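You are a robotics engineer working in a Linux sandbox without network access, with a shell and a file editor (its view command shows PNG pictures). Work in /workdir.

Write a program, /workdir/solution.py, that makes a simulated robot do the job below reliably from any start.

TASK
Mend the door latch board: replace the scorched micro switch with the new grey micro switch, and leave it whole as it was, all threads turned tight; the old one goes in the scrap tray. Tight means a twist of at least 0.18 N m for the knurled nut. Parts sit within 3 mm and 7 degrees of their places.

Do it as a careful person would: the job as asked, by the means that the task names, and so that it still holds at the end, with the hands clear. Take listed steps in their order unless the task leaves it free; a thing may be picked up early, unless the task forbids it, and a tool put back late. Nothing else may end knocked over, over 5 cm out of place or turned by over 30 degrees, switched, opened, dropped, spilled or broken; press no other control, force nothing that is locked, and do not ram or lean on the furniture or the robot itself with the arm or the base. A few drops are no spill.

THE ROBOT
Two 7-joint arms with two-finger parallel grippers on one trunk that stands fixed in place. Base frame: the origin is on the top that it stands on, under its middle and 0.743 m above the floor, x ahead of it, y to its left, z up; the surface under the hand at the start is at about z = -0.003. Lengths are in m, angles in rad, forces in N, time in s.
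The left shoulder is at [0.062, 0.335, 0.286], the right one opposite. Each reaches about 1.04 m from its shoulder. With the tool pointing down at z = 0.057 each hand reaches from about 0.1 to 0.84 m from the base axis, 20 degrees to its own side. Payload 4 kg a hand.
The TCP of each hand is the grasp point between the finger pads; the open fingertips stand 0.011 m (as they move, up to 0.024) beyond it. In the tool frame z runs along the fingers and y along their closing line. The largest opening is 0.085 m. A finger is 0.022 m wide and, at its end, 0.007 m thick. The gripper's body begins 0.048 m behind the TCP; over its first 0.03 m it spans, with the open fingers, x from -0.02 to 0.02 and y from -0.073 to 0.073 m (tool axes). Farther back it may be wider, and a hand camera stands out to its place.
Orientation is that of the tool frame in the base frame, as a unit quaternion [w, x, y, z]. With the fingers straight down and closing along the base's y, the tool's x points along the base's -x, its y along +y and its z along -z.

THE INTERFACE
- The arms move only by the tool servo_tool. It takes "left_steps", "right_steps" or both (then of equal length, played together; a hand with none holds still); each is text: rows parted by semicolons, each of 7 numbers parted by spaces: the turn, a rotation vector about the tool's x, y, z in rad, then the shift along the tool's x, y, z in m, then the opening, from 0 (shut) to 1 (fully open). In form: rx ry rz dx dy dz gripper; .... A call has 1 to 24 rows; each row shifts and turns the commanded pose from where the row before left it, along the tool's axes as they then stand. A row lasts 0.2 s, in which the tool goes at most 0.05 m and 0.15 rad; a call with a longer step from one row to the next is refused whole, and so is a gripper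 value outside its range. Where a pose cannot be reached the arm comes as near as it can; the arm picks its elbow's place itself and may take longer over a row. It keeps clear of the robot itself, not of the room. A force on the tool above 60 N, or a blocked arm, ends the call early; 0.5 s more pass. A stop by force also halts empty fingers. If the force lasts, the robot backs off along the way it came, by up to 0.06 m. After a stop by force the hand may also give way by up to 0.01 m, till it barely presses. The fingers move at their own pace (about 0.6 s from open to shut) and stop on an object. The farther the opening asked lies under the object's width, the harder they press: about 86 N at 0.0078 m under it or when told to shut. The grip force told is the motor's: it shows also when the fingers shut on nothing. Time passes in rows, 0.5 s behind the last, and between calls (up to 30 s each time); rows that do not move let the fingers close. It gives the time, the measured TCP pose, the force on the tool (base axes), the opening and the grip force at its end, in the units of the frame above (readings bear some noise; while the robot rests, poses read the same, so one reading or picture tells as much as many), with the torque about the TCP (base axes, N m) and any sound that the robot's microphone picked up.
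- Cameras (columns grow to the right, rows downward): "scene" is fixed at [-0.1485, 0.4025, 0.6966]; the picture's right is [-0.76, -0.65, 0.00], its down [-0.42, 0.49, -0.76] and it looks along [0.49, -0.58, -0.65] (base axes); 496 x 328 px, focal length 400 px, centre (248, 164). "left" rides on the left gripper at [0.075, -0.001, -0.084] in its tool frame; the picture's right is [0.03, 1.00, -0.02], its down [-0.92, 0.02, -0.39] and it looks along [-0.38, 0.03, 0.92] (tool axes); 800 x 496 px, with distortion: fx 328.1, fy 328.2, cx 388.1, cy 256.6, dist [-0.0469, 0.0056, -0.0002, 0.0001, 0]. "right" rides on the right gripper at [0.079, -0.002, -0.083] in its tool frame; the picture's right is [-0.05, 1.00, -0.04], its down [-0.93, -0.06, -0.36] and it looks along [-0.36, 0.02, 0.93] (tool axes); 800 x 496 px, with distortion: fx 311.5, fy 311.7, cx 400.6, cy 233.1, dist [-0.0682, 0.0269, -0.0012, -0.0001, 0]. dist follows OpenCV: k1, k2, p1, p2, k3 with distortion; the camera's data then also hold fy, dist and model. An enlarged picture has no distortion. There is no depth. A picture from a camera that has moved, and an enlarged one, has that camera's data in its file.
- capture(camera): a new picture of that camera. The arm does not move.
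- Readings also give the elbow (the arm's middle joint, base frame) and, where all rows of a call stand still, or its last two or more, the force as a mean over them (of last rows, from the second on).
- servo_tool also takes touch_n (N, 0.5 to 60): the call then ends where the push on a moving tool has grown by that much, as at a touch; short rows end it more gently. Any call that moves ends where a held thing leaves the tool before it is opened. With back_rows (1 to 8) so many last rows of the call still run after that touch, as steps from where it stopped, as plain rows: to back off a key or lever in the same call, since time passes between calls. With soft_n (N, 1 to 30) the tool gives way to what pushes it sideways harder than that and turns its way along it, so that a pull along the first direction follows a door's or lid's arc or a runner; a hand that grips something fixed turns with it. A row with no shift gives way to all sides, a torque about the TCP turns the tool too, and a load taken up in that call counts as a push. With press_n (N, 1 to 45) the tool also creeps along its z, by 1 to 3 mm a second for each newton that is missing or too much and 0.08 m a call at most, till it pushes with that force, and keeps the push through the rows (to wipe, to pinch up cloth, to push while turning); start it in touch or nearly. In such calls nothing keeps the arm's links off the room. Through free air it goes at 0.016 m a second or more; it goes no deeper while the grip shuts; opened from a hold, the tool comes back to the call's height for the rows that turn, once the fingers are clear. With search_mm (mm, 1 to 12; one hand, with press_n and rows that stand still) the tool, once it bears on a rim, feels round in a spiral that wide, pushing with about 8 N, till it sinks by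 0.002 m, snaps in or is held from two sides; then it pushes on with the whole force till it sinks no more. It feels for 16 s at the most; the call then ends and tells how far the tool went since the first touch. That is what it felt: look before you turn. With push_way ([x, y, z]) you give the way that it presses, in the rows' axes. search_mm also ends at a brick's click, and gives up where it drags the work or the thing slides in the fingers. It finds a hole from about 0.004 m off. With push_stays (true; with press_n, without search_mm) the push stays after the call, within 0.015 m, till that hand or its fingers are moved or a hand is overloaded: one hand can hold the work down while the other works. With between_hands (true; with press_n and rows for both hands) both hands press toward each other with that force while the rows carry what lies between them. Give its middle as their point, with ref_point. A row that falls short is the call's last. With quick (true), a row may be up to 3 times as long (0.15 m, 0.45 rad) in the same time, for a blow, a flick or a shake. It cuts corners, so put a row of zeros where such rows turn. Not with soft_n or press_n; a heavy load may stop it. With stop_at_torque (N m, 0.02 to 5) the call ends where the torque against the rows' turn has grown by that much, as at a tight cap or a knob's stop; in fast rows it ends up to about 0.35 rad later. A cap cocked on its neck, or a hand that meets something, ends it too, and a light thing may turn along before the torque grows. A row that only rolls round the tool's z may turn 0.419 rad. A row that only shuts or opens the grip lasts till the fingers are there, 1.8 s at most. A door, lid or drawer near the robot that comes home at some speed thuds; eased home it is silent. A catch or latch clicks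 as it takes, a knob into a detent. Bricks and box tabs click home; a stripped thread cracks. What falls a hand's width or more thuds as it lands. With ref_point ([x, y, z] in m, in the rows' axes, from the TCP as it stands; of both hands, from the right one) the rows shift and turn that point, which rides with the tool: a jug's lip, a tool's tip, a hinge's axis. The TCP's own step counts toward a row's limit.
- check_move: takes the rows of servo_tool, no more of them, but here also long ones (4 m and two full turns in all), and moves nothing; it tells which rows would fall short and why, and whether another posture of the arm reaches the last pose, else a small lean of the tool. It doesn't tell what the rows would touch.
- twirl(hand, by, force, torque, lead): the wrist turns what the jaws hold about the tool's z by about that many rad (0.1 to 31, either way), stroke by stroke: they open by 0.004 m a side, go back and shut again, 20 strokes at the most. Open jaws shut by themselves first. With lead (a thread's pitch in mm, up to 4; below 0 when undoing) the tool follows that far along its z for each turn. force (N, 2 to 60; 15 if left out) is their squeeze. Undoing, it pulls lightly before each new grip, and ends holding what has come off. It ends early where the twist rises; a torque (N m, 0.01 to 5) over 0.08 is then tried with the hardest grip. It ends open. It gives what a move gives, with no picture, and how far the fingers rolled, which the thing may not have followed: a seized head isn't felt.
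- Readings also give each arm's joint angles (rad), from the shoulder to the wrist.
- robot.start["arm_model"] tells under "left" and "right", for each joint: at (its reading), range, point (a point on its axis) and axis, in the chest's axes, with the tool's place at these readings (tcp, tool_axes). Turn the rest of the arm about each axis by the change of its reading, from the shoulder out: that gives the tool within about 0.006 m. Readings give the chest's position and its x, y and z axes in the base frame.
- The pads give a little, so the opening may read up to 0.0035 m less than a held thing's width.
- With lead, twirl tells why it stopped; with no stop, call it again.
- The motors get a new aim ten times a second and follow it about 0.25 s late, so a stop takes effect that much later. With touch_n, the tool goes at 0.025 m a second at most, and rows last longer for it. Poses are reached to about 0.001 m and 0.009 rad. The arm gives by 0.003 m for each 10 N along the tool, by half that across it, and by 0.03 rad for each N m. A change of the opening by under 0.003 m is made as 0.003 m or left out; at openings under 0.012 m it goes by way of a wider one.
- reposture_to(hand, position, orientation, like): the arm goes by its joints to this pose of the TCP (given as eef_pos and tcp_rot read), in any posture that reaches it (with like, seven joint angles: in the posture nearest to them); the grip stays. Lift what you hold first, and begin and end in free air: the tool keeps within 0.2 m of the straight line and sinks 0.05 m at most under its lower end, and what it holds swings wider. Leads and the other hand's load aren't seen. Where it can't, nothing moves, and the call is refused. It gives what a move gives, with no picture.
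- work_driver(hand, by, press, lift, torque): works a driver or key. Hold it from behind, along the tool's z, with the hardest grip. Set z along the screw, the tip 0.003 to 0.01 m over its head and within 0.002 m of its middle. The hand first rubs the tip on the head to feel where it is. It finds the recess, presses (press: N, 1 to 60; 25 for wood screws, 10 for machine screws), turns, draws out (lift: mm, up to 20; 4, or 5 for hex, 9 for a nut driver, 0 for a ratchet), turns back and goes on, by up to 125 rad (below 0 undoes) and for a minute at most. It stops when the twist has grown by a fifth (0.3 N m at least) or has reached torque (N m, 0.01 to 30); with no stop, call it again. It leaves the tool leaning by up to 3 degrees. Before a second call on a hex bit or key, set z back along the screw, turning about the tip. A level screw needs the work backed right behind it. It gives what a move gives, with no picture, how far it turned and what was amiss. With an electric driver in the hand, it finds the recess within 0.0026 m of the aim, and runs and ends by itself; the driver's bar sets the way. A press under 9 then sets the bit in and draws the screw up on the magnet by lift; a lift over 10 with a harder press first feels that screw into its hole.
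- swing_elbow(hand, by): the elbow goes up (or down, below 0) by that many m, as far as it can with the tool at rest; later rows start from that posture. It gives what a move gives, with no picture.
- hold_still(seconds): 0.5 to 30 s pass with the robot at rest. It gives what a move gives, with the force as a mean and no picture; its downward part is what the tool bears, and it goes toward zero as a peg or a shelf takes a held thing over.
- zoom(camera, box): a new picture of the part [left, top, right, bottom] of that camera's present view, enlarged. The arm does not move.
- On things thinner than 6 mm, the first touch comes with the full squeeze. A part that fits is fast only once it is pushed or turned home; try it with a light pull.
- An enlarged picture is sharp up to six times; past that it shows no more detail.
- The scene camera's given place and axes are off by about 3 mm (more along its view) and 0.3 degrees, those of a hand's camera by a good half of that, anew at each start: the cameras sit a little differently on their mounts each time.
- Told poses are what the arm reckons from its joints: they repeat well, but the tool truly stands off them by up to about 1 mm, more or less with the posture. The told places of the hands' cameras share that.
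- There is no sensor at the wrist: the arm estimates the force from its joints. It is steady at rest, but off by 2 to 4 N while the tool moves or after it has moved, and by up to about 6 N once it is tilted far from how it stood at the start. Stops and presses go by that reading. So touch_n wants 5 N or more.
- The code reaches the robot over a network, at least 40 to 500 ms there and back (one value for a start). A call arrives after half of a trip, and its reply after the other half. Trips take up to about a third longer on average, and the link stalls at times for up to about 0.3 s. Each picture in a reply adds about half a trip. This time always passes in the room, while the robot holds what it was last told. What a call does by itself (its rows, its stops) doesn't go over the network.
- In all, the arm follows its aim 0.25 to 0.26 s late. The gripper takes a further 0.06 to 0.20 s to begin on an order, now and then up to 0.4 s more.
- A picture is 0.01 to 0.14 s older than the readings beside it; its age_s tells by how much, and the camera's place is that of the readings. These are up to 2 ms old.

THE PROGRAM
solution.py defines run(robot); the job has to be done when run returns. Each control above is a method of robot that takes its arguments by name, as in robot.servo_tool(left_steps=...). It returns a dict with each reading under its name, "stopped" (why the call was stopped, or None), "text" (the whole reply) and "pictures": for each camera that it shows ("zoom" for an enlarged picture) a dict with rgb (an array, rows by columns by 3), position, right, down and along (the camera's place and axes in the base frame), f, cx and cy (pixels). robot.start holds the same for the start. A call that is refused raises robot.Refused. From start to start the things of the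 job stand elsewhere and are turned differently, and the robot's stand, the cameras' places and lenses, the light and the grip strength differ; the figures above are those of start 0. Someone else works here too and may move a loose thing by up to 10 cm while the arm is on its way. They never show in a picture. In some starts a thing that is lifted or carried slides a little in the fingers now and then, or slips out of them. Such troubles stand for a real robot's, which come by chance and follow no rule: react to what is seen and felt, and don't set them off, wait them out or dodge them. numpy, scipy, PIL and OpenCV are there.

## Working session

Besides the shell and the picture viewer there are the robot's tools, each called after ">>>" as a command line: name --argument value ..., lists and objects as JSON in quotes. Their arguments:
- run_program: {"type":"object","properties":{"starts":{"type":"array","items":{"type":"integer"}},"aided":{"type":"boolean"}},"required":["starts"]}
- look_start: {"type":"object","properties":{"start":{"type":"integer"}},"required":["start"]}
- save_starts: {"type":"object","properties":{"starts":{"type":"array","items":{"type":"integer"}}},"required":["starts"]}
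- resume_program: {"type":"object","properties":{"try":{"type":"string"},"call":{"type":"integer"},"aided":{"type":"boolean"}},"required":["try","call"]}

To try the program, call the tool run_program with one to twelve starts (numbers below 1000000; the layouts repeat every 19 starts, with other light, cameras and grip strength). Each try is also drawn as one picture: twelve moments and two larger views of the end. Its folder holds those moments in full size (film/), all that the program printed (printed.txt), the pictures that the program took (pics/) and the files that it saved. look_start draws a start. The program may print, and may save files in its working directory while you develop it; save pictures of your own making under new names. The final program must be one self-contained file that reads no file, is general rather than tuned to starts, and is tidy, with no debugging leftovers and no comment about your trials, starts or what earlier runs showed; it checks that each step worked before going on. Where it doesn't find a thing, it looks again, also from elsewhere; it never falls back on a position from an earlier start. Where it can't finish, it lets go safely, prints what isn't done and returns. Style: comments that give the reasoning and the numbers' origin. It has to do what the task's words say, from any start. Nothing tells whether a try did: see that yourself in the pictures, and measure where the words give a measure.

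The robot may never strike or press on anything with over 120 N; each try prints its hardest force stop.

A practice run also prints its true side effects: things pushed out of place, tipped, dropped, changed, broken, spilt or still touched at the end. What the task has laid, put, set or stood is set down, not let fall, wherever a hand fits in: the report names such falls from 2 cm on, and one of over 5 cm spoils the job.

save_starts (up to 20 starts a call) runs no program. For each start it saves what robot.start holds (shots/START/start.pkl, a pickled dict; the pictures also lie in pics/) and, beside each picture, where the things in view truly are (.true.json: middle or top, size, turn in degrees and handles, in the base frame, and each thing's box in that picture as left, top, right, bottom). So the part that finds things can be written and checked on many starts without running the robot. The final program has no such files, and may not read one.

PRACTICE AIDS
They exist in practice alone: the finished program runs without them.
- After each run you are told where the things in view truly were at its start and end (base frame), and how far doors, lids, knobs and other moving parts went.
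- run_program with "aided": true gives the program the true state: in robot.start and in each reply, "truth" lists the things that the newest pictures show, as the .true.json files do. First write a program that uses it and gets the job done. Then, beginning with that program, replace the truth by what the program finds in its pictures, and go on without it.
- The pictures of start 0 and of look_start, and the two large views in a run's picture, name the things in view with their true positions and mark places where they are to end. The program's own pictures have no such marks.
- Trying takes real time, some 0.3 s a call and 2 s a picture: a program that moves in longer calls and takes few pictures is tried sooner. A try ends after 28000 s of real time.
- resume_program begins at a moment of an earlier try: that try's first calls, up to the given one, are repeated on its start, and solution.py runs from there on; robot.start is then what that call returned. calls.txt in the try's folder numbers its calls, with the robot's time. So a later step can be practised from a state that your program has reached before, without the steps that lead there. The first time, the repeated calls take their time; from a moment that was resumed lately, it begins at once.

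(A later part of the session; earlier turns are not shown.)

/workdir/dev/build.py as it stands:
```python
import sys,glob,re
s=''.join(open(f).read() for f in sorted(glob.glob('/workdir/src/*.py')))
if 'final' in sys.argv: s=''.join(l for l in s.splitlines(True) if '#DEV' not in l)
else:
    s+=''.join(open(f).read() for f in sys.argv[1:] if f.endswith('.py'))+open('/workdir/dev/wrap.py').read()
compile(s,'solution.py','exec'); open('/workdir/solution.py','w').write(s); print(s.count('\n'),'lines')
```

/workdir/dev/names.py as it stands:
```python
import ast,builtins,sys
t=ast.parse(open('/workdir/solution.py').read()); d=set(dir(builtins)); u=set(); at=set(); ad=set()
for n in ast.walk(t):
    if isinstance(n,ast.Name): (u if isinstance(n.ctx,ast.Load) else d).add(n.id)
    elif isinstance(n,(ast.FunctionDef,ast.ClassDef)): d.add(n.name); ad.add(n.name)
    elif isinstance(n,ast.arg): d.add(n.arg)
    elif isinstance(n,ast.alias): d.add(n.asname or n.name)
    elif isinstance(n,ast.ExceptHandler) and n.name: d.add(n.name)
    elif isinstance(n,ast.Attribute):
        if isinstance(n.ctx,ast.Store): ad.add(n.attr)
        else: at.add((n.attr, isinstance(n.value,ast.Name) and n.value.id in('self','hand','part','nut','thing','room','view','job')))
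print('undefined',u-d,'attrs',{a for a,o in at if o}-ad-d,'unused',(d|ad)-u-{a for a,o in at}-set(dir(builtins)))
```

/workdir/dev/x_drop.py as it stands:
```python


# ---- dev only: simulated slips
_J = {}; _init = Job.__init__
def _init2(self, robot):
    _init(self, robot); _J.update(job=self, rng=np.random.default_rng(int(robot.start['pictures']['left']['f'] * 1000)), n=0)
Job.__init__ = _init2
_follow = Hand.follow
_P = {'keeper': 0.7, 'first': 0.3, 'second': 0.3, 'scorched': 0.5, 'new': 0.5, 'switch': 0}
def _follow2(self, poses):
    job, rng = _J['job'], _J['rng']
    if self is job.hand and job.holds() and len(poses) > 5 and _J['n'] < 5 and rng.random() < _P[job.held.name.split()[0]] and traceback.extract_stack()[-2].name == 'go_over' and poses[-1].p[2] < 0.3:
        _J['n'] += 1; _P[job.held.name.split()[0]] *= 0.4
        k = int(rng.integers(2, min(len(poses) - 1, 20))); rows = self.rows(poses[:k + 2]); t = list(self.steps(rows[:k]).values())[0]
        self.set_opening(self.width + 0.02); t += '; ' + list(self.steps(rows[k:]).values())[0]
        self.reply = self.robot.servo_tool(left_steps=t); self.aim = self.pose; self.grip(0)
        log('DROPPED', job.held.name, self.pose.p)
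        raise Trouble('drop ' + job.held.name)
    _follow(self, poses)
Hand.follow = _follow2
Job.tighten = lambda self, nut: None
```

```bash
cd /workdir && cat src/h_take.py src/i_nuts.py
```

```text
    # -- taking and putting

    def load(self):
        return self.held.size.max() / 2 if self.held else 0.0

    def close_on(self, part, jaw):
        """Shuts the fingers, which centres and squares the part between them."""
        hand, size = self.hand, part.shape.unit
        hand.grip(0)
        if abs(hand.width - jaw.width * size) > 3 * MM:
            raise Trouble(f"the fingers missed the {part.name}")
        inside = hand.pose.inverse() * part.pose
        line, middle = inside.R @ jaw.line, inside(np.multiply(jaw.middle, size))
        inside = inside.turned(np.cross(line, Y) * np.sign(line[1]), middle).moved(-middle[1] * Y)
        self.lift(part, inside.inverse())

    def lift(self, part, grip):
        """Draws a gripped part straight up, gently in case it jams on its pins."""
        hand = self.hand
        if part.round:                  # its y is named after the line on which the fingers close
            grip = Pose(R=turn((np.pi / 2 - heading(grip.R[:, 1])) * Z)) * grip
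        if hand.feel(hand.aim.moved((part.lead_in + 3 * MM) * Z), 20):
            raise Trouble(f"the {part.name} does not lift off")
        part.grip, self.held, self.missing = grip, part, None
        self.on_board.discard(part)
        hand.rise(0.02)
        self.note_things()
        self.sight_held()

    def let_go(self):
        self.hand.grip(self.hand.width + SLACK)
        self.held = None
        self.hand.rise(HOVER)

    def homes(self, part):
        """A part's poses on the board; a nut goes on whichever way it is turned."""
        return [part.home * Pose(R=turn(k * np.pi / 8 * Z)) for k in range(16 if part.round else 1)]

    def home_cost(self, part, grip):
        """How awkward it is to put a part in with this grip. Between its neighbours the fingers
        have room to lean by about 0.3 rad."""
        if grip.R[2, 2] > -np.cos(0.32):
            return np.inf
        poses = [self.board.pose * home * grip for home in self.homes(part)]
        return self.hand.costs(poses, part.size.max() / 2).min()

    def make_room(self, part, tool, jaw):
        """Where other things are in the fingers' way, they open less or sit to one side.
        Gives a penalty, the tool's pose and the opening."""
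        others = [thing for thing in (self.board, self.tray, *self.parts) if thing is not part]
        aside, options = jaw.leeway * part.shape.unit * unit(tool.R[:, 0] * [1, 1, 0]), []
        for share, slack in itertools.product((0, 0.5, -0.5, 1, -1), (SLACK, 5 * MM)):
            pose, opening = tool.moved(share * aside), jaw.width * part.shape.unit + slack
            fingers = pose([(x * MM, side * (opening / 2 + y * MM), tip_reach(opening) - z * MM)
                            for side in (-1, 1) for x in (-11, -4, 4, 11)
                            for y, z in ((0, 1), (4, 1), (8, 1), (2, 20), (12, 20), (22, 42))])
            met = sum(thing.overhangs(fingers).sum() for thing in others)
            options.append((2 * abs(share) + (slack < SLACK) + 8 * (met > 0) + 2 * met, pose, opening))
            if not met:
                break
        return min(options, key=lambda option: option[0])

    def take(self, part, homeward=False):
        """Picks a part up, if `homeward` by a grasp with which it can be put in."""
        hand, self.missing = self.hand, part
        for _ in range(3):
            poses, penalties, choices = [], [], []
            for pose, jaw, penalty in part.grasps():
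                crowding, pose, opening = self.make_room(part, pose, jaw)
                poses.append(hand.leaned(pose))
                grip = part.pose.inverse() * poses[-1]
                if homeward:            # a second grasp costs 5, a further quarter turn 10 more
                    penalty += min(self.home_cost(part, grip), 5) + 10 * min(part.rest_for(grip), 2)
                penalties.append(penalty + crowding + 100 * pose.apart(poses[-1])[1] ** 2)
                choices.append((grip, jaw, opening))
            hand.set_opening(max(opening for _, _, opening in choices))
            grip, jaw, opening = choices[hand.go_over(poses, penalties, HOVER)]
            if self.sight(part):
                break
            self.find(part)
        else:
            raise Trouble(f"the {part.name} is never where it was seen")
        goal = part.pose * grip
        hand.set_opening(opening)
        hand.move(goal.moved(0.02 * Z))
        if hand.feel(goal) and hand.pose.apart(goal)[0] > 5 * MM:
            raise Trouble(f"the fingers met something over the {part.name}")
        self.close_on(part, jaw)

    def lower(self, place, clearance):
        """Lowers the held part from `clearance` over a place until it bears. Gives how far over
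        the place it then is."""
        part, hand = self.held, self.hand
        goal = hand.leaned(place * part.grip)
        lowest = (goal * part.grip.inverse())(part.corners)[:, 2].min()
        goal = goal.moved((place(part.corners)[:, 2].min() - lowest) * Z)
        for _ in range(2):                              # the second go trims the aim
            hand.move(goal.moved(clearance * Z), 0.015)
        hand.feel(goal.moved(-8 * MM * Z), step=2 * MM)
        if not self.holds():
            raise Trouble(f"the {part.name} slipped out of the fingers")
        log('lowered', (hand.pose.p - goal.p) / MM)  #DEV
        return hand.pose.p[2] - goal.p[2]

    def release_at(self, place, tilt=0.0):
        """Lets go of the held part, and sees that it lies there."""
        part = self.missing = self.held
        part.pose = Pose([*(self.hand.pose * part.grip.inverse()).p[:2], place.p[2]], place.R)
        self.let_go()
        if not self.sight(part, tilt):
            self.find(part)
        self.missing = None
        self.note_things()

    def parking_places(self, rest):
        """Poses of the held part on bare mat, and what speaks against each: being far from
        its home, and having less than 45 mm round it for the fingers."""
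        part, room = self.held, self.room
        home = self.board.pose * part.home
        spots = room.ground[::2, ::2].reshape(-1, 3)
        spots = spots[norm(spots - home.p) < 0.35]
        spine = np.linspace(-0.5, 0.5, 9)[:, None] * np.diag(part.size)[part.size.argmax()]
        places, penalties = [], []
        for angle in np.arange(-6, 6) * np.pi / 6:
            axes = turn(angle * Z) @ home.R @ rest
            space = room.lookup(room.spare_ground, spots[:, None] + spine @ axes.T).min(1)
            costs = 5 * norm(spots - home.p) + 100 * np.maximum(0.045 - space, 0) + 0.1 * abs(angle)
            for index in np.argsort(costs)[:25]:
                if space[index] > 0.02:
                    places.append(part.lying(axes, spots[index], self.board.pose.p[2]))
                    penalties.append(costs[index])
        if not places:
            raise Trouble(f"there is no room to set the {part.name} down")
        return places, penalties

    def still_bare(self, place):
        """Something may have been moved onto a spot since it was seen bare."""
        part, view = self.held, self.hand.capture()
        ground = self.room.ground * [1, 1, 0] + self.board.pose.p[2] * Z
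        near = (np.abs(place.inverse()(ground) - part.middle) < part.size / 2 + 0.012).all(-1)
        near &= view.sees(ground) & ~part.shape.hides(part.pose, ground, view.camera.p, 4 * MM)
        near &= ~view.fingers.hides(view.tool, ground, view.camera.p, 4 * MM)
        taken = near & (view.read(view.mat, ground) == 0)
        self.room.filled[taken, 0] = True
        self.note_things()
        log('bare?', near.sum(), taken.sum())  #DEV
        return taken.sum() < 2

    def righting_costs(self, places):
        """How awkward it is to take the held part up from each place by a grasp that rights it."""
        part = copy.copy(self.held)
        part.pose = places[0]
        grips = [part.pose.inverse() * pose for pose, _, _ in part.grasps()]
        grips = [grip for grip in grips if part.rest_for(grip) < part.rest_for(part.grip)]
        costs = [self.hand.costs([place * grip for place in places]) for grip in grips]
        return np.min(costs, axis=0, initial=20) if costs else 0

    def park(self):
        """Sets the held part down on the mat, as nearly upright as the grip allows."""
        part = self.held
        for _ in range(3):
            places, penalties = self.parking_places(part.rests[part.rest_for(part.grip)])
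            poses = [place * part.grip for place in places]
            penalties = np.add(penalties, self.righting_costs(places))
            place = places[self.hand.go_over(poses, penalties, HOVER, self.load())]
            if not self.sight_held() or self.still_bare(place):
                break
        self.lower(place, 0.02)
        self.release_at(place)

    def roll_over(self, bar):
        """A fallen bar is too narrow to be righted on the bench. So, high over it, the idle hand
        takes the held bar by the end that points away from the camera and rolls it upright."""
        hand, idle, size = self.hand, self.idle, bar.shape.unit
        side = np.sign(bar.grip.R[0, 0])
        along, across = side * X, unit(bar.grip.R[:, 1] * [0, -1, -1])
        end_grip = Pose(2.5 * size * Z - (65 * size + tip_reach(0.008)) * along,
                        np.column_stack([np.cross(across, along), across, along]))
        # From this pose the idle wrist can roll from -3.9 to 2 rad.
        meeting = Pose([0.33, -0.04, ALOFT + 0.03], pointing_down(-np.pi / 2) @ turn(-Y) @ turn(-0.3 * Z))
        angle = (np.pi - heading(end_grip.R[2]) + 3.9) % (2 * np.pi) - 3.9
        hand.go_over([(meeting * end_grip.inverse() * bar.grip).moved(0.12 * Y)], 0, 0, self.load())
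        try:
            idle.get_ready()
            idle.set_opening(0.04)
            idle.move(meeting)
            self.sight_held()
            for back in (0.05, 0):
                hand.move(meeting * Pose(back * Z) * end_grip.inverse() * bar.grip, 0.01)
            idle.grip(0)
            if idle.width < 2 * MM:
                raise Trouble("the other hand missed the keeper bar")
            hand.grip(0.03)
            hand.move(hand.aim * Pose(-HOVER * Z))
            idle.servo([[0, 0, angle / 12, 0, 0, 0]] * 12)
            bar.grip = Pose((6.7 * size + tip_reach(0.008)) * Z, pointing_down(heading(along)))
            hand.move(idle.pose * end_grip.inverse() * bar.grip, 0.01)
            hand.grip(0)
        finally:
            idle.grip(0.04)
            with contextlib.suppress(Trouble):
                idle.move(idle.aim * Pose(-0.05 * Z))
                hand.move(hand.aim.moved(0.12 * Y))
            idle.stand_by()
        self.sight_held()

    def put_aside(self, part):
        if isinstance(part, Nut) and part in self.on_board:
            self.unscrew(part)
            self.park()
        elif any(self.board.covers(point, 0) for point in part.pose([*part.corners, part.middle])):
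            self.take(part)
            self.park()

    def fit_in(self, part):
        """Brings a part to its home on the board."""
        hand = self.hand
        if part in self.on_board:
            return
        for bearable in (4, 8, 100, 100):
            self.take(part, homeward=True)
            if part is self.bar and part.grip.R[2, 2] > -0.3:
                self.roll_over(part)
            log('home cost', self.home_cost(part, part.grip))  #DEV
            if self.home_cost(part, part.grip) < bearable:
                break
            self.park()
        else:
            raise Trouble(f"no grasp of the {part.name} suits its place")
        homes = self.homes(part)
        poses = [self.board.pose * home * part.grip for home in homes]
        home = homes[hand.go_over(poses, 0, part.lead_in + 0.025, self.load())]
        place = self.sight_board(part) * home
        if not self.sight_held():
            raise Trouble(f"the {part.name} sits badly in the fingers")
        short = self.lower(place, part.lead_in + 5 * MM)
        if short > 2 * MM:                              # it stands on the tips of its pins
            before = hand.pose.p[2]
            hand.servo(np.zeros((3, 6)), press_n=12, search_mm=3, push_way=(-hand.aim.R[2]).tolist())
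            log('searched', (hand.pose.p[2] - before) / MM)  #DEV
            if short + hand.pose.p[2] - before > 2 * MM:
                raise Trouble(f"the {part.name} does not go into its place")
        self.release_at(place, tilt=0 if part.round else 0.03)
        if not self.is_home(part):
            raise Trouble(f"the {part.name} does not sit in its place")
        self.on_board.add(part)

    def in_tray(self, part):
        return self.tray.covers(part.pose(part.middle), -0.01)

    def scrap(self, part):
        """Sets a part down on the floor of the tray, in its middle."""
        tray, hand = self.tray, self.hand
        self.take(part)
        rest = min(part.rests, key=lambda axes: (axes @ part.grip.R)[2, 2])
        places = [part.lying(turn(k * np.pi / 6 * Z) @ rest, 0 * Z, 4 * MM) for k in range(12)]
        for _ in range(3):
            poses = [hand.leaned(tray.pose * place * part.grip) for place in places]
            place = places[hand.go_over(poses, 0, 0.08, self.load())]
            if self.sight(tray):
                break
            self.find(tray)
        else:
            raise Trouble("the scrap tray is never where it was seen")
        self.sight_held()
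        self.lower(tray.pose * place, 0.02)
        self.release_at(tray.pose * place)
        if not self.in_tray(part):
            raise Trouble(f"the {part.name} does not lie in the tray")

    # -- the nuts

    def nut_tool(self, nut, lean, yaw):
        """The tool round a nut on its stud, with the pads' corners 1.5 mm over the bar's rib."""
        axes = pointing_down(yaw) @ turn(lean * Y)
        height = self.board.pose.p[2] + RIB_TOP * nut.shape.unit + (1.5 + 6 * abs(lean)) * MM
        return Pose([*nut.pose.p[:2], height] - tip_reach(nut.size[0]) * axes[:, 2], axes)

    def plan_strokes(self, nut):
        """Goes over a nut and finds how the hand can turn it: (lean, least yaw, greatest yaw).
        Beside a post it leans about the line on which the fingers close, which keeps the pads
        square to the nut. Strokes of more than 3.8 rad would swing the elbow far aside."""
        hand, plans, penalties = self.hand, [], []
        yaws = heading(nut.pose.p - hand.shoulder) + np.arange(-24, 25) * 0.1
        for lean in (0, -0.08, 0.08, -0.16, 0.16, -0.24, 0.24):
            gaps = hand.gaps([self.nut_tool(nut, lean, yaw) for yaw in yaws]).min(0)
            for margin in np.arange(0.018, -0.03, -0.006):
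                runs, count = ndimage.label(gaps > margin)
                for run in range(1, count + 1):
                    free = sorted(yaws[runs == run], key=lambda yaw: abs(yaw - yaws.mean()))[:39]
                    plan = lean, min(free), max(free)
                    if len(free) > 10 and plan not in plans:
                        plans.append(plan)
                        penalties.append(2 * (lean != 0) + 10 * abs(lean) - 500 * margin
                                         + 60 / len(free))
        if not plans:
            raise Trouble(f"there is no room to turn the {nut.name}")
        hand.set_opening(nut.size[0] + SLACK)
        middles = [self.nut_tool(nut, lean, np.mean(ends)) for lean, *ends in plans]
        lean, *ends = plans[hand.go_over(middles, penalties, 0.02)]
        log('stroke', lean, ends)  #DEV
        middle = np.mean(ends)
        for side, inward in enumerate((0.15, -0.15)):
            while abs(ends[side] - middle) > 0.3 and not hand.can_follow(
                    [self.nut_tool(nut, lean, yaw) for yaw in np.linspace(middle, ends[side], 12)]):
                ends[side] += inward
        return lean, *ends

    def roll_to(self, nut, lean, yaw, height=0.0):
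        """Brings the open fingers round a nut to this yaw, and trims their place. The arm dips
        in a quick roll, so the fingers hop over the bar's rib."""
        hand = self.hand
        goal = self.nut_tool(nut, lean, yaw).moved(height * Z)
        angle = hand.polar(goal)[3] - hand.polar(hand.aim)[3]
        hand.swing(goal.turned(-angle * Z, nut.pose.p), nut.pose.p, angle, hop=5 * MM)
        hand.move(goal, 0.005)

    def sight_on_stud(self, nut, lean, first, last):
        """Measures a nut from two sides. Gives how far it stands over its tight seat."""
        seat = (self.board.pose * nut.home).moved(-THREAD * Z)
        views = []
        for yaw in np.clip((first + last) / 2 + np.array([1.2, -1.2]), first, last):
            self.roll_to(nut, lean, yaw, 0.02)
            views.append(self.hand.zoom(nut.pose(nut.corners), 8 * MM))
        fits = [fit(nut.shape, seat.moved(share * THREAD * Z), views, (2.5, 2, 1.5, 1, 0.7),
                    (2, 2, 2), (0, 0, 0)) for share in (0, 0.35, 0.7, 1)]
        pose, _, score = max(fits, key=lambda result: result[2])
        shown('on stud ' + nut.name, views[-1], nut.shape, pose, score, (pose.p - seat.p) / MM)  #DEV
        if score < nut.passing:
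            raise Trouble(f"the {nut.name} is not on its stud")
        nut.pose = pose
        return pose.p[2] - seat.p[2]

    def stroke(self, nut, lean, start, end, squeeze):
        """Grips a nut with the opening `squeeze` under its width, and turns it along its thread."""
        hand = self.hand
        self.roll_to(nut, lean, start)
        hand.grip(nut.size[0] - squeeze)
        hand.swing(self.nut_tool(nut, lean, start), nut.pose.p, end - start,
                   (end - start) / (2 * np.pi) * PITCH)
        if abs(hand.width - nut.size[0]) > 2.5 * MM:
            raise Trouble(f"the fingers lost the {nut.name}")

    def unscrew(self, nut):
        """Turns a nut until a light pull brings it along, and lifts it off."""
        hand = self.hand
        lean, first, last = self.plan_strokes(nut)
        self.sight_on_stud(nut, lean, first, last)
        rise = (last - first) / (2 * np.pi) * PITCH
        for count in range(1, int(2 * THREAD / rise)):
            self.stroke(nut, lean, first, last, 0.01)
            if count * rise > THREAD + PITCH / 2:
                # On a nut that is still fast the arm gives instead, with a pull of about 9 N.
                before = hand.pose
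                hand.servo([[0, 0, 0, *(3 * MM * hand.aim.R[2])], [0] * 6])
                if hand.pose.p[2] - before.p[2] > 2 * MM:
                    break
                hand.servo([[0, 0, 0, *(-3 * MM * hand.aim.R[2])]])
            hand.grip(nut.size[0] + 0.008)
        else:
            raise Trouble(f"the {nut.name} does not come off")
        self.missing = nut
        nut.pose = Pose([*nut.pose.p[:2], (self.board.pose * nut.home).p[2]], nut.pose.R)
        self.lift(nut, nut.pose.inverse() * before)

    def bears_twist(self, nut, lean, first, last, twist):
        """Tightens with the hardest grip; true if the arm felt that twist (N m)."""
        by = min(1.5, last - first)
        self.roll_to(nut, lean, (first + last + by) / 2)
        stopped = self.hand.control("twirl", by=by, torque=twist, lead=PITCH / MM)
        return "torque asked" in (stopped or "")

    def tighten(self, nut):
        """Runs a nut down with a light grip, which slips at about 0.2 N m once it is seated and so
        cannot harm the thread. The arm's torque reading errs by about as much as the 0.18 N m
        that the task asks. So far more is asked, twice, and in between the nut gets a hard turn
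        of 0.6 rad, which by itself adds 0.2 N m (a seated nut stiffens by 0.35 N m a rad).
        Weak fingers slip before the first twist is reached; the later rounds ask less."""
        hand = self.hand
        plan = lean, first, last = self.plan_strokes(nut)
        self.sight_on_stud(nut, *plan)
        for turns, twist in ((THREAD / PITCH + 0.5, 0.5), (1, 0.4), (2, 0.35), (3, 0.3)):
            for _ in range(int(turns * 2 * np.pi / (last - first)) + 1):
                self.stroke(nut, lean, last, first, 3 * MM)
                hand.grip(nut.size[0] + 0.008)
            if self.bears_twist(nut, *plan, twist):
                self.stroke(nut, lean, (first + last) / 2 + 0.3, (first + last) / 2 - 0.3, 0.01)
                hand.grip(nut.size[0] + 0.008)
                if self.bears_twist(nut, *plan, twist):
                    break
        else:
            raise Trouble(f"the {nut.name} does not get tight")
        if self.sight_on_stud(nut, *plan) > THREAD / 2:
            raise Trouble(f"the {nut.name} sticks short of its seat")
```

```bash
cd /workdir && cat src/j_flow.py dev/wrap.py dev/ed.py
```

```text
    # -- the whole job

    def scrap_scorched(self):
        """One that has slipped into the tray is set down anew, unless it cannot be got at."""
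        if self.hand.setbacks < 4 or not self.in_tray(self.old):
            self.scrap(self.old)

    def check_switches(self):
        """The bar would not go down on a switch that was knocked off its pins."""
        self.look_down_on(self.board.pose.p, 0.22)
        for switch in (*self.switches, self.new):
            if switch is not self.old and not (self.sight(switch, 0.03) and self.is_home(switch)):
                self.find(switch)
                self.fit_in(switch)
                self.look_down_on(self.board.pose.p, 0.22)

    def check_scrap(self):
        """Someone may have moved the tray or the old switch in the meantime."""
        self.look_down_on(self.tray.pose.p, 0.25)
        for thing in (self.tray, self.old):
            if not self.sight(thing):
                self.find(thing)
        if not self.in_tray(self.old):
            self.scrap(self.old)

    def recover(self):
        """Backs off upward. What is still held is set down, and what was lost is looked for."""
        hand, part = self.hand, self.held
        hand.servo(np.zeros((3, 6)))                    # lets empty fingers close
        if self.holds():
            hand.rise(HOVER)
            self.sight_held()
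            self.park()
        else:
            if part is not None:
                part.pose, self.missing = hand.pose * part.grip.inverse(), part
            self.let_go()
        if self.missing is not None:
            self.find(self.missing)
            self.missing = None

    def attempt(self, step):
        """Runs a step until it has worked: nine times at most, or until the whole bench has been
        searched in vain twice. Whatever breaks it off, be it a refusal or a picture with nothing
        to compute from, the way on is the same."""
        troubles = []
        while len(troubles) < 9 and sum(isinstance(trouble, Lost) for trouble in troubles) < 2:
            self.hand.setbacks = len(troubles)
            try:
                if troubles:
                    self.recover()
                step()
                return True
            except Exception as trouble:
                print(f"Setback: {trouble}")
                log('SETBACK', repr(trouble), '>'.join(f.name for f in traceback.extract_tb(trouble.__traceback__)))  #DEV
                troubles.append(trouble)
        return False

    def withdraw(self):
        """Leaves an unfinished job with nothing in the hand and the hand clear."""
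        hand = self.hand
        with contextlib.suppress(Trouble, self.robot.Refused):
            if self.holds():
                self.park()
        with contextlib.suppress(Trouble, self.robot.Refused):
            if self.holds():                            # down onto whatever lies below
                hand.feel(hand.aim.moved(-hand.aim.p[2] * Z))
            self.let_go()
            hand.rise(CARRY)

    def steps(self):
        return [
            ("clear the view", self.clear_view),
            ("find the board, the tray and the new switch", self.survey),
            ("take off the first nut", lambda: self.put_aside(self.nuts[0])),
            ("take off the second nut", lambda: self.put_aside(self.nuts[1])),
            ("take off the keeper bar", lambda: self.put_aside(self.bar)),
            ("put the scorched switch in the tray", self.scrap_scorched),
            ("put in the new switch", lambda: self.fit_in(self.new)),
            ("see that all switches sit in their seats", self.check_switches),
            ("put back the keeper bar", lambda: self.fit_in(self.bar)),
            ("put on the first nut", lambda: self.fit_in(self.nuts[0])),
            ("put on the second nut", lambda: self.fit_in(self.nuts[1])),
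            ("tighten the second nut", lambda: self.tighten(self.nuts[1])),
            ("tighten the first nut", lambda: self.tighten(self.nuts[0])),
            ("see that the old switch lies in the tray", self.check_scrap),
            ("take the hand away", self.hand.draw_in)]


def run(robot):
    job = Job(robot)
    steps = job.steps()
    for done, (_, step) in enumerate(steps):
        if not job.attempt(step):
            job.withdraw()
            print("Not done: " + "; ".join(name for name, _ in steps[done:]))
            return
    print("The board is mended.")


# ======== development wrapper (not part of the final program)
import pickle, time, traceback
np.set_printoptions(precision=3, suppress=True, linewidth=200, legacy='1.25')
_LOG = open('log.txt', 'w'); _S = dict(n=0, truth={}, last=None)
def _f(a):
    if isinstance(a, (float, np.floating)): return '%.4g' % a
    if isinstance(a, (list, tuple, np.ndarray)): return '[' + ' '.join(_f(x) for x in np.round(np.ravel(a), 3)) + ']'
    return str(a)
def log(*a): print('   ', *map(_f, a), file=_LOG, flush=True)
def shown(tag, v, shape, pose, score, *more):
    im = (255 * (v.rgb / 255) ** 0.7).astype('u1'); P, n, _ = v.outline(shape, pose)
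    for x in v.project(P): cv2.circle(im, tuple(np.round(x * 8).astype(int)), 12, (255, 0, 255), -1, cv2.LINE_AA, 3)
    cv2.putText(im, '%d %s %.2f' % (_S['n'], tag, score), (5, 485), 0, 0.9, (255, 255, 0), 2)
    cv2.imwrite('o%03d_%s.jpg' % (_S['n'], tag.replace(' ', '_')), im[..., ::-1], [cv2.IMWRITE_JPEG_QUALITY, 80])
    lo, hi = shape.samples[:, 0].min(0) * [1, 1, 0], shape.samples[:, 0].max(0); c = pose((lo + hi) / 2)
    key = 'keeper' if tag.startswith('board') or 'bar' in tag else 'nut' if 'nut' in tag else 'tray' if 'tray' in tag else 'micro'
    if tag.startswith('board'): c = pose([0, 0, 33.55 * shape.unit])
    T = [t for t in _S['truth'] if key in t['name'] and 'centre' in t]; e = ''
    if T and 'near' not in tag:
        t = min(T, key=lambda t: norm(t['centre'] - c)); e = 'ERR %s yaw %.1f/%s tilt %.1f/%s' % (_f(np.round((c - t['centre']) / MM, 1)), np.degrees(wrap(pose.yaw - (np.pi / 2 if key == 'micro' else 0))), t['yaw'], np.degrees(np.arccos(min(1, pose.R[2, 2]))), t['tilt'])
        if tag == 'board': e += ' size %s' % t['size'][0]
    log(tag, 'score %.2f' % score, pose.p, *[np.round(m, 2) for m in more], e)
class _Spy:
    def __init__(s, r): s._r = r; s.start = r.start; s.Refused = r.Refused
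    def __getattr__(s, name):
        def call(**k):
            try: r = getattr(s._r, name)(**k)
            except s.Refused as e:
                print('REFUSED', name, e, file=_LOG, flush=True); raise
            _S['n'] += 1
            if r.get('pictures'): _S['truth'] = r.get('truth') or []
            side = 'right' if 'right_steps' in k or k.get('hand') == 'right' else 'left'
            o = {a: b for a, b in k.items() if a not in ('left_steps', 'right_steps', 'hand', 'position', 'orientation', 'like', 'push_way')}
            if name in ('capture', 'zoom'): return r
            if name == 'check_move':
                if 'short' in r['text'] and side + ' hand would fall short' in r: print(_S['n'], 'check', r['text'][:230], file=_LOG, flush=True)
                return r
            rows = k.get(side + '_steps', '').split(';')
            ex = ['TOUCH' if 'changed by as much' in x else x[:300] for x in r['text'].split('\n') if not x.startswith(('left', 'right', 'chest', 'time'))]
            print(_S['n'], 't%.0f' % r['time_s'], name[:5], side[0], len(rows), rows[-1][-6:-2], o or '', _f(np.array(r[side + '_eef_pos']) * 1e3), 'F', _f(r[side + '_wrist_force']), 'Tz', r[side + '_torque'][2], 'w', r[side + '_gripper_width'], r[side + '_grasp_force'], 'q3,7', _f(np.round(r[side + '_joint angles'][2::4], 2)), 'el', _f(np.round(r[side + '_elbow'], 2)), ex or '', file=_LOG, flush=True)
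            return r
        return call
_view = Hand.view; _VIEWS = {}
def _keep(self, picture):
    v = _view(self, picture); _VIEWS[_S['n']] = (v.camera.p, v.camera.R, v.tool.p, v.tool.R, self.width, _S['truth']); return v
Hand.view = _keep
_run = run
def run(robot):
    try: _run(_Spy(robot))
    except Exception:
        print(traceback.format_exc(), file=_LOG, flush=True); print(traceback.format_exc()[-300:])
    finally:
        log('cpu', time.process_time()); pickle.dump(_VIEWS, open('views.pkl', 'wb'))
def sub(f,a,b):
    import glob
    f=glob.glob('/workdir/src/'+f+'*.py')[0]
    s=open(f).read(); assert s.count(a)==1,(f,a,s.count(a)); open(f,'w').write(s.replace(a,b))
def between(f,a,z,b):
    import glob
    f=glob.glob('/workdir/src/'+f+'*.py')[0]
    s=open(f).read(); assert s.count(a)==1,(f,a,s.count(a)); i=s.index(a); j=s.index(z,i+1) if z else len(s); open(f,'w').write(s[:i]+b+s[j:])
```

```bash
cd /workdir && python3 dev/build.py dev/x_drop.py && python3 dev/names.py
```

```text
1927 lines
undefined set() attrs set() unused {'_', 'n', '__mul__', '__call__', '__getattr__'}
```

>>> run_program --starts '[97,100,105,107,109,113]' --aided true

```text
start 97: the program ran to its end; ended at 751 s after 473 calls; force stops 0; side effects: none; picture: runs/023_start97/film.png
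truly, at the start (base frame, m): cam lever middle [0.241, -0.104, 0.022], turned -49.0 degrees; cam lever middle [0.302, -0.175, 0.022], turned -49.0 degrees; red micro switch middle [0.199, -0.123, 0.021], turned -139.0 degrees; grey micro switch middle [0.237, 0.016, 0.005], turned 111.0 degrees; blue micro switch middle [0.262, -0.196, 0.021], turned -139.0 degrees; keeper bar middle [0.233, -0.156, 0.034], turned -49.0 degrees; knurled nut middle [0.18, -0.094, 0.04], turned 89.0 degrees; knurled nut middle [0.286, -0.218, 0.039], turned 128.0 degrees; scorched micro switch middle [0.23, -0.16, 0.021], turned -139.0 degrees; latch scrap top [0.113, 0.088, 0.004], turned -41.0 degrees; cleaner bottle middle [0.506, -0.356, 0.126], turned -172.0 degrees; bleach bottle middle [0.277, -0.412, 0.133], turned 164.0 degrees; latch leaflet middle [0.509, -0.024, 0.128], turned -38.0 degrees; cordless drill middle [0.747, -0.317, 0.111], turned -74.0 degrees
truly, at the end (base frame, m): cam lever middle [0.241, -0.104, 0.022], turned -49.0 degrees; cam lever middle [0.302, -0.175, 0.022], turned -49.0 degrees; red micro switch middle [0.199, -0.123, 0.021], turned -139.0 degrees; grey micro switch middle [0.23, -0.159, 0.021], turned -139.0 degrees; blue micro switch middle [0.262, -0.196, 0.021], turned -139.0 degrees; keeper bar middle [0.233, -0.155, 0.034], turned -49.0 degrees; knurled nut middle [0.18, -0.094, 0.044], turned 131.0 degrees; knurled nut middle [0.286, -0.218, 0.044], turned -120.0 degrees; scorched micro switch middle [0.112, 0.09, 0.009], turned -11.0 degrees; latch scrap top [0.11, 0.091, 0.004], turned -43.0 degrees; latch leaflet middle [0.509, -0.024, 0.128], turned -38.0 degrees
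Setback: drop keeper bar
Setback: drop scorched switch
Setback: drop scorched switch
Setback: drop first nut
Setback: the first nut does not sit in its place
The board is mended.

start 100: the program ran to its end; ended at 994 s after 630 calls; force stops 0; side effects: none; picture: runs/023_start100/film.png
truly, at the start (base frame, m): cam lever middle [0.203, -0.163, 0.023], turned -91.0 degrees; cam lever middle [0.201, -0.265, 0.023], turned -91.0 degrees; red micro switch middle [0.155, -0.149, 0.022], turned 179.0 degrees; grey micro switch middle [0.199, -0.387, 0.005], turned -170.0 degrees; blue micro switch middle [0.153, -0.253, 0.022], turned 179.0 degrees; keeper bar middle [0.159, -0.2, 0.036], turned -91.0 degrees; knurled nut middle [0.161, -0.111, 0.043], turned 132.0 degrees; knurled nut middle [0.157, -0.288, 0.042], turned -91.0 degrees; scorched micro switch middle [0.154, -0.201, 0.022], turned 179.0 degrees; latch scrap top [0.24, 0.075, 0.003], turned -85.0 degrees; kitchen cleaner spray middle [0.353, -0.597, 0.134], turned -94.0 degrees; latch leaflet middle [0.481, -0.226, 0.13], turned -96.0 degrees; scrap tray middle [0.24, 0.075, 0.012], turned -85.0 degrees; switch carton middle [0.54, 0.266, 0.036], turned -43.0 degrees
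truly, at the end (base frame, m): 
Setback: drop keeper bar
Setback: drop scorched switch
Setback: drop scorched switch
Setback: drop first nut
Setback: no grasp of the first nut suits its place
The board is mended.

start 105: the program ran to its end; ended at 2495 s after 1035 calls; force stops 0; side effects: none; picture: runs/023_start105/film.png
truly, at the start (base frame, m): cam lever middle [0.281, -0.008, 0.014], turned -86.0 degrees; cam lever middle [0.287, -0.095, 0.014], turned -86.0 degrees; red micro switch middle [0.239, 0.0, 0.013], turned -176.0 degrees; grey micro switch middle [0.319, 0.062, -0.001], turned 90.0 degrees; blue micro switch middle [0.246, -0.088, 0.013], turned -176.0 degrees; keeper bar middle [0.246, -0.043, 0.026], turned -86.0 degrees; knurled nut middle [0.24, 0.033, 0.03], turned -86.0 degrees; knurled nut middle [0.252, -0.119, 0.03], turned -86.0 degrees; scorched micro switch middle [0.242, -0.044, 0.013], turned -176.0 degrees; latch scrap top [0.304, 0.226, -0.002], turned -100.0 degrees; travel mug middle [0.559, 0.206, 0.082], turned 134.0 degrees; latch leaflet middle [0.493, -0.143, 0.13], turned -94.0 degrees; scrap tray middle [0.304, 0.226, 0.007], turned -100.0 degrees; bleach bottle middle [0.306, 0.486, 0.127], turned 134.0 degrees; switch carton middle [0.537, 0.457, 0.031], turned -21.0 degrees; latte mug middle [0.463, -0.537, 0.061], turned -56.0 degrees
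truly, at the end (base frame, m): cam lever middle [0.281, -0.008, 0.014], turned -86.0 degrees; cam lever middle [0.287, -0.095, 0.014], turned -86.0 degrees; red micro switch middle [0.239, 0.0, 0.013], turned -176.0 degrees; grey micro switch middle [0.304, 0.017, 0.01], turned 17.0 degrees; blue micro switch middle [0.246, -0.088, 0.013], turned -176.0 degrees; keeper bar middle [0.14, 0.059, 0.001], turned -86.0 degrees; knurled nut middle [0.165, 0.225, 0.001], turned -45.0 degrees; knurled nut middle [0.179, -0.102, 0.005], turned -87.0 degrees; scorched micro switch middle [0.308, 0.225, 0.002], turned -160.0 degrees; latch scrap top [0.304, 0.226, -0.002], turned -100.0 degrees
Setback: drop first nut
Setback: drop second nut
Setback: drop new switch
Setback: the new switch was not found
Setback: the new switch was not found
Not done: put in the new switch; see that all switches sit in their seats; put back the keeper bar; put on the first nut; put on the second nut; tighten the second nut; tighten the first nut; see that the old switch lies in the tray; take the hand away

start 107: the program ran to its end; ended at 3948 s after 1045 calls; force stops 0; side effects: none; picture: runs/023_start107/film.png
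truly, at the start (base frame, m): cam lever middle [0.401, 0.057, 0.021], turned -174.0 degrees; cam lever middle [0.312, 0.047, 0.021], turned -174.0 degrees; red micro switch middle [0.408, 0.1, 0.02], turned 96.0 degrees; grey micro switch middle [0.546, 0.052, 0.005], turned 175.0 degrees; blue micro switch middle [0.318, 0.09, 0.02], turned 96.0 degrees; keeper bar middle [0.364, 0.091, 0.032], turned -174.0 degrees; knurled nut middle [0.442, 0.099, 0.039], turned -152.0 degrees; knurled nut middle [0.287, 0.083, 0.037], turned -174.0 degrees; scorched micro switch middle [0.363, 0.095, 0.02], turned 96.0 degrees; latch scrap top [0.644, 0.06, 0.004], turned -168.0 degrees; latch leaflet middle [0.488, -0.172, 0.135], turned -167.0 degrees; tumbler middle [0.635, 0.242, 0.046], turned -28.0 degrees; scrap tray middle [0.644, 0.06, 0.013], turned -168.0 degrees
truly, at the end (base frame, m): cam lever middle [0.402, 0.056, 0.021], turned -172.0 degrees; cam lever middle [0.312, 0.047, 0.021], turned -174.0 degrees; red micro switch middle [0.409, 0.1, 0.02], turned 96.0 degrees; grey micro switch middle [0.363, 0.095, 0.02], turned 94.0 degrees; blue micro switch middle [0.318, 0.09, 0.02], turned 96.0 degrees; keeper bar middle [0.365, 0.091, 0.032], turned 6.0 degrees; knurled nut middle [0.442, 0.099, 0.042], turned -111.0 degrees; knurled nut middle [0.287, 0.083, 0.042], turned 82.0 degrees; scorched micro switch middle [0.644, 0.06, 0.008], turned -138.0 degrees; latch scrap top [0.646, 0.059, 0.004], turned -168.0 degrees
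Setback: drop second nut
Setback: drop keeper bar
Setback: drop scorched switch
Setback: the keeper bar slipped out of the fingers
Setback: the fingers missed the keeper bar
Setback: drop keeper bar
Setback: the keeper bar was not found
Setback: drop keeper bar
The board is mended.

start 109: the program ran to its end; ended at 602 s after 335 calls; force stops 0; side effects: none; picture: runs/023_start109/film.png
truly, at the start (base frame, m): cam lever middle [0.48, 0.01, 0.02], turned -179.0 degrees; cam lever middle [0.393, 0.008, 0.02], turned -179.0 degrees; red micro switch middle [0.491, 0.052, 0.019], turned 91.0 degrees; grey micro switch middle [0.277, 0.16, 0.004], turned 164.0 degrees; blue micro switch middle [0.402, 0.05, 0.019], turned 91.0 degrees; keeper bar middle [0.448, 0.047, 0.031], turned -179.0 degrees; knurled nut middle [0.523, 0.048, 0.036], turned -27.0 degrees; knurled nut middle [0.372, 0.045, 0.035], turned -179.0 degrees; scorched micro switch middle [0.447, 0.051, 0.019], turned 91.0 degrees; latch scrap top [0.739, -0.01, 0.003], turned 178.0 degrees; cleaner bottle middle [0.473, 0.209, 0.125], turned 140.0 degrees; latch leaflet middle [0.442, -0.275, 0.14], turned -178.0 degrees
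truly, at the end (base frame, m): cam lever middle [0.48, 0.01, 0.02], turned -179.0 degrees; cam lever middle [0.393, 0.008, 0.02], turned -179.0 degrees; red micro switch middle [0.491, 0.052, 0.019], turned 91.0 degrees; grey micro switch middle [0.447, 0.05, 0.019], turned 91.0 degrees; blue micro switch middle [0.402, 0.05, 0.019], turned 91.0 degrees; keeper bar middle [0.448, 0.046, 0.031], turned -179.0 degrees; knurled nut middle [0.523, 0.048, 0.039], turned 75.0 degrees; knurled nut middle [0.372, 0.045, 0.039], turned -148.0 degrees; scorched micro switch middle [0.739, -0.012, 0.008], turned 118.0 degrees; latch scrap top [0.739, -0.01, 0.003], turned 178.0 degrees; cleaner bottle middle [0.473, 0.209, 0.125], turned 140.0 degrees
Setback: drop first nut
The board is mended.

start 113: the program ran to its end; ended at 1719 s after 711 calls; force stops 0; side effects: none; picture: runs/023_start113/film.png
truly, at the start (base frame, m): cam lever middle [0.249, -0.064, 0.02], turned -85.0 degrees; cam lever middle [0.257, -0.152, 0.02], turned -85.0 degrees; red micro switch middle [0.207, -0.056, 0.02], turned -175.0 degrees; grey micro switch middle [0.117, -0.207, 0.004], turned -110.0 degrees; blue micro switch middle [0.215, -0.146, 0.02], turned -175.0 degrees; keeper bar middle [0.215, -0.1, 0.032], turned -85.0 degrees; knurled nut middle [0.208, -0.023, 0.038], turned 162.0 degrees; knurled nut middle [0.221, -0.177, 0.037], turned -7.0 degrees; scorched micro switch middle [0.211, -0.101, 0.02], turned -175.0 degrees; latch scrap top [0.249, 0.16, 0.003], turned -81.0 degrees; latch leaflet middle [0.52, -0.178, 0.139], turned -84.0 degrees; pepper mill middle [0.252, -0.296, 0.09], turned -41.0 degrees; switch carton middle [0.559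, 0.311, 0.035], turned -77.0 degrees; cleaner bottle middle [0.645, -0.522, 0.125], turned 129.0 degrees; scrap tray middle [0.249, 0.16, 0.013], turned -81.0 degrees; tumbler middle [0.258, -0.494, 0.046], turned 96.0 degrees
truly, at the end (base frame, m): cam lever middle [0.249, -0.064, 0.02], turned -85.0 degrees; cam lever middle [0.257, -0.152, 0.02], turned -85.0 degrees; red micro switch middle [0.206, -0.056, 0.02], turned -175.0 degrees; grey micro switch middle [0.211, -0.101, 0.02], turned -175.0 degrees; blue micro switch middle [0.215, -0.146, 0.02], turned -175.0 degrees; keeper bar middle [0.179, -0.132, 0.005], turned -81.0 degrees; knurled nut middle [0.141, 0.019, 0.007], turned -168.0 degrees; knurled nut middle [0.14, -0.12, 0.007], turned -64.0 degrees; pepper mill middle [0.252, -0.296, 0.09], turned -41.0 degrees; scrap tray middle [0.249, 0.16, 0.013], turned -81.0 degrees; latch leaflet middle [0.52, -0.178, 0.139], turned -84.0 degrees
Setback: drop keeper bar
Setback: drop scorched switch
Setback: the scorched switch was not found
Setback: the fingers met something over the keeper bar
Setback: the fingers met something over the keeper bar
Setback: the fingers met something over the keeper bar
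Setback: the fingers met something over the keeper bar
Setback: the fingers met something over the keeper bar
Setback: the fingers met something over the keeper bar
Setback: the fingers met something over the keeper bar
Setback: the fingers met something over the keeper bar
Setback: the fingers met something over the keeper bar
Not done: put back the keeper bar; put on the first nut; put on the second nut; tighten the second nut; tighten the first nut; see that the old switch lies in the tray; take the hand away
```

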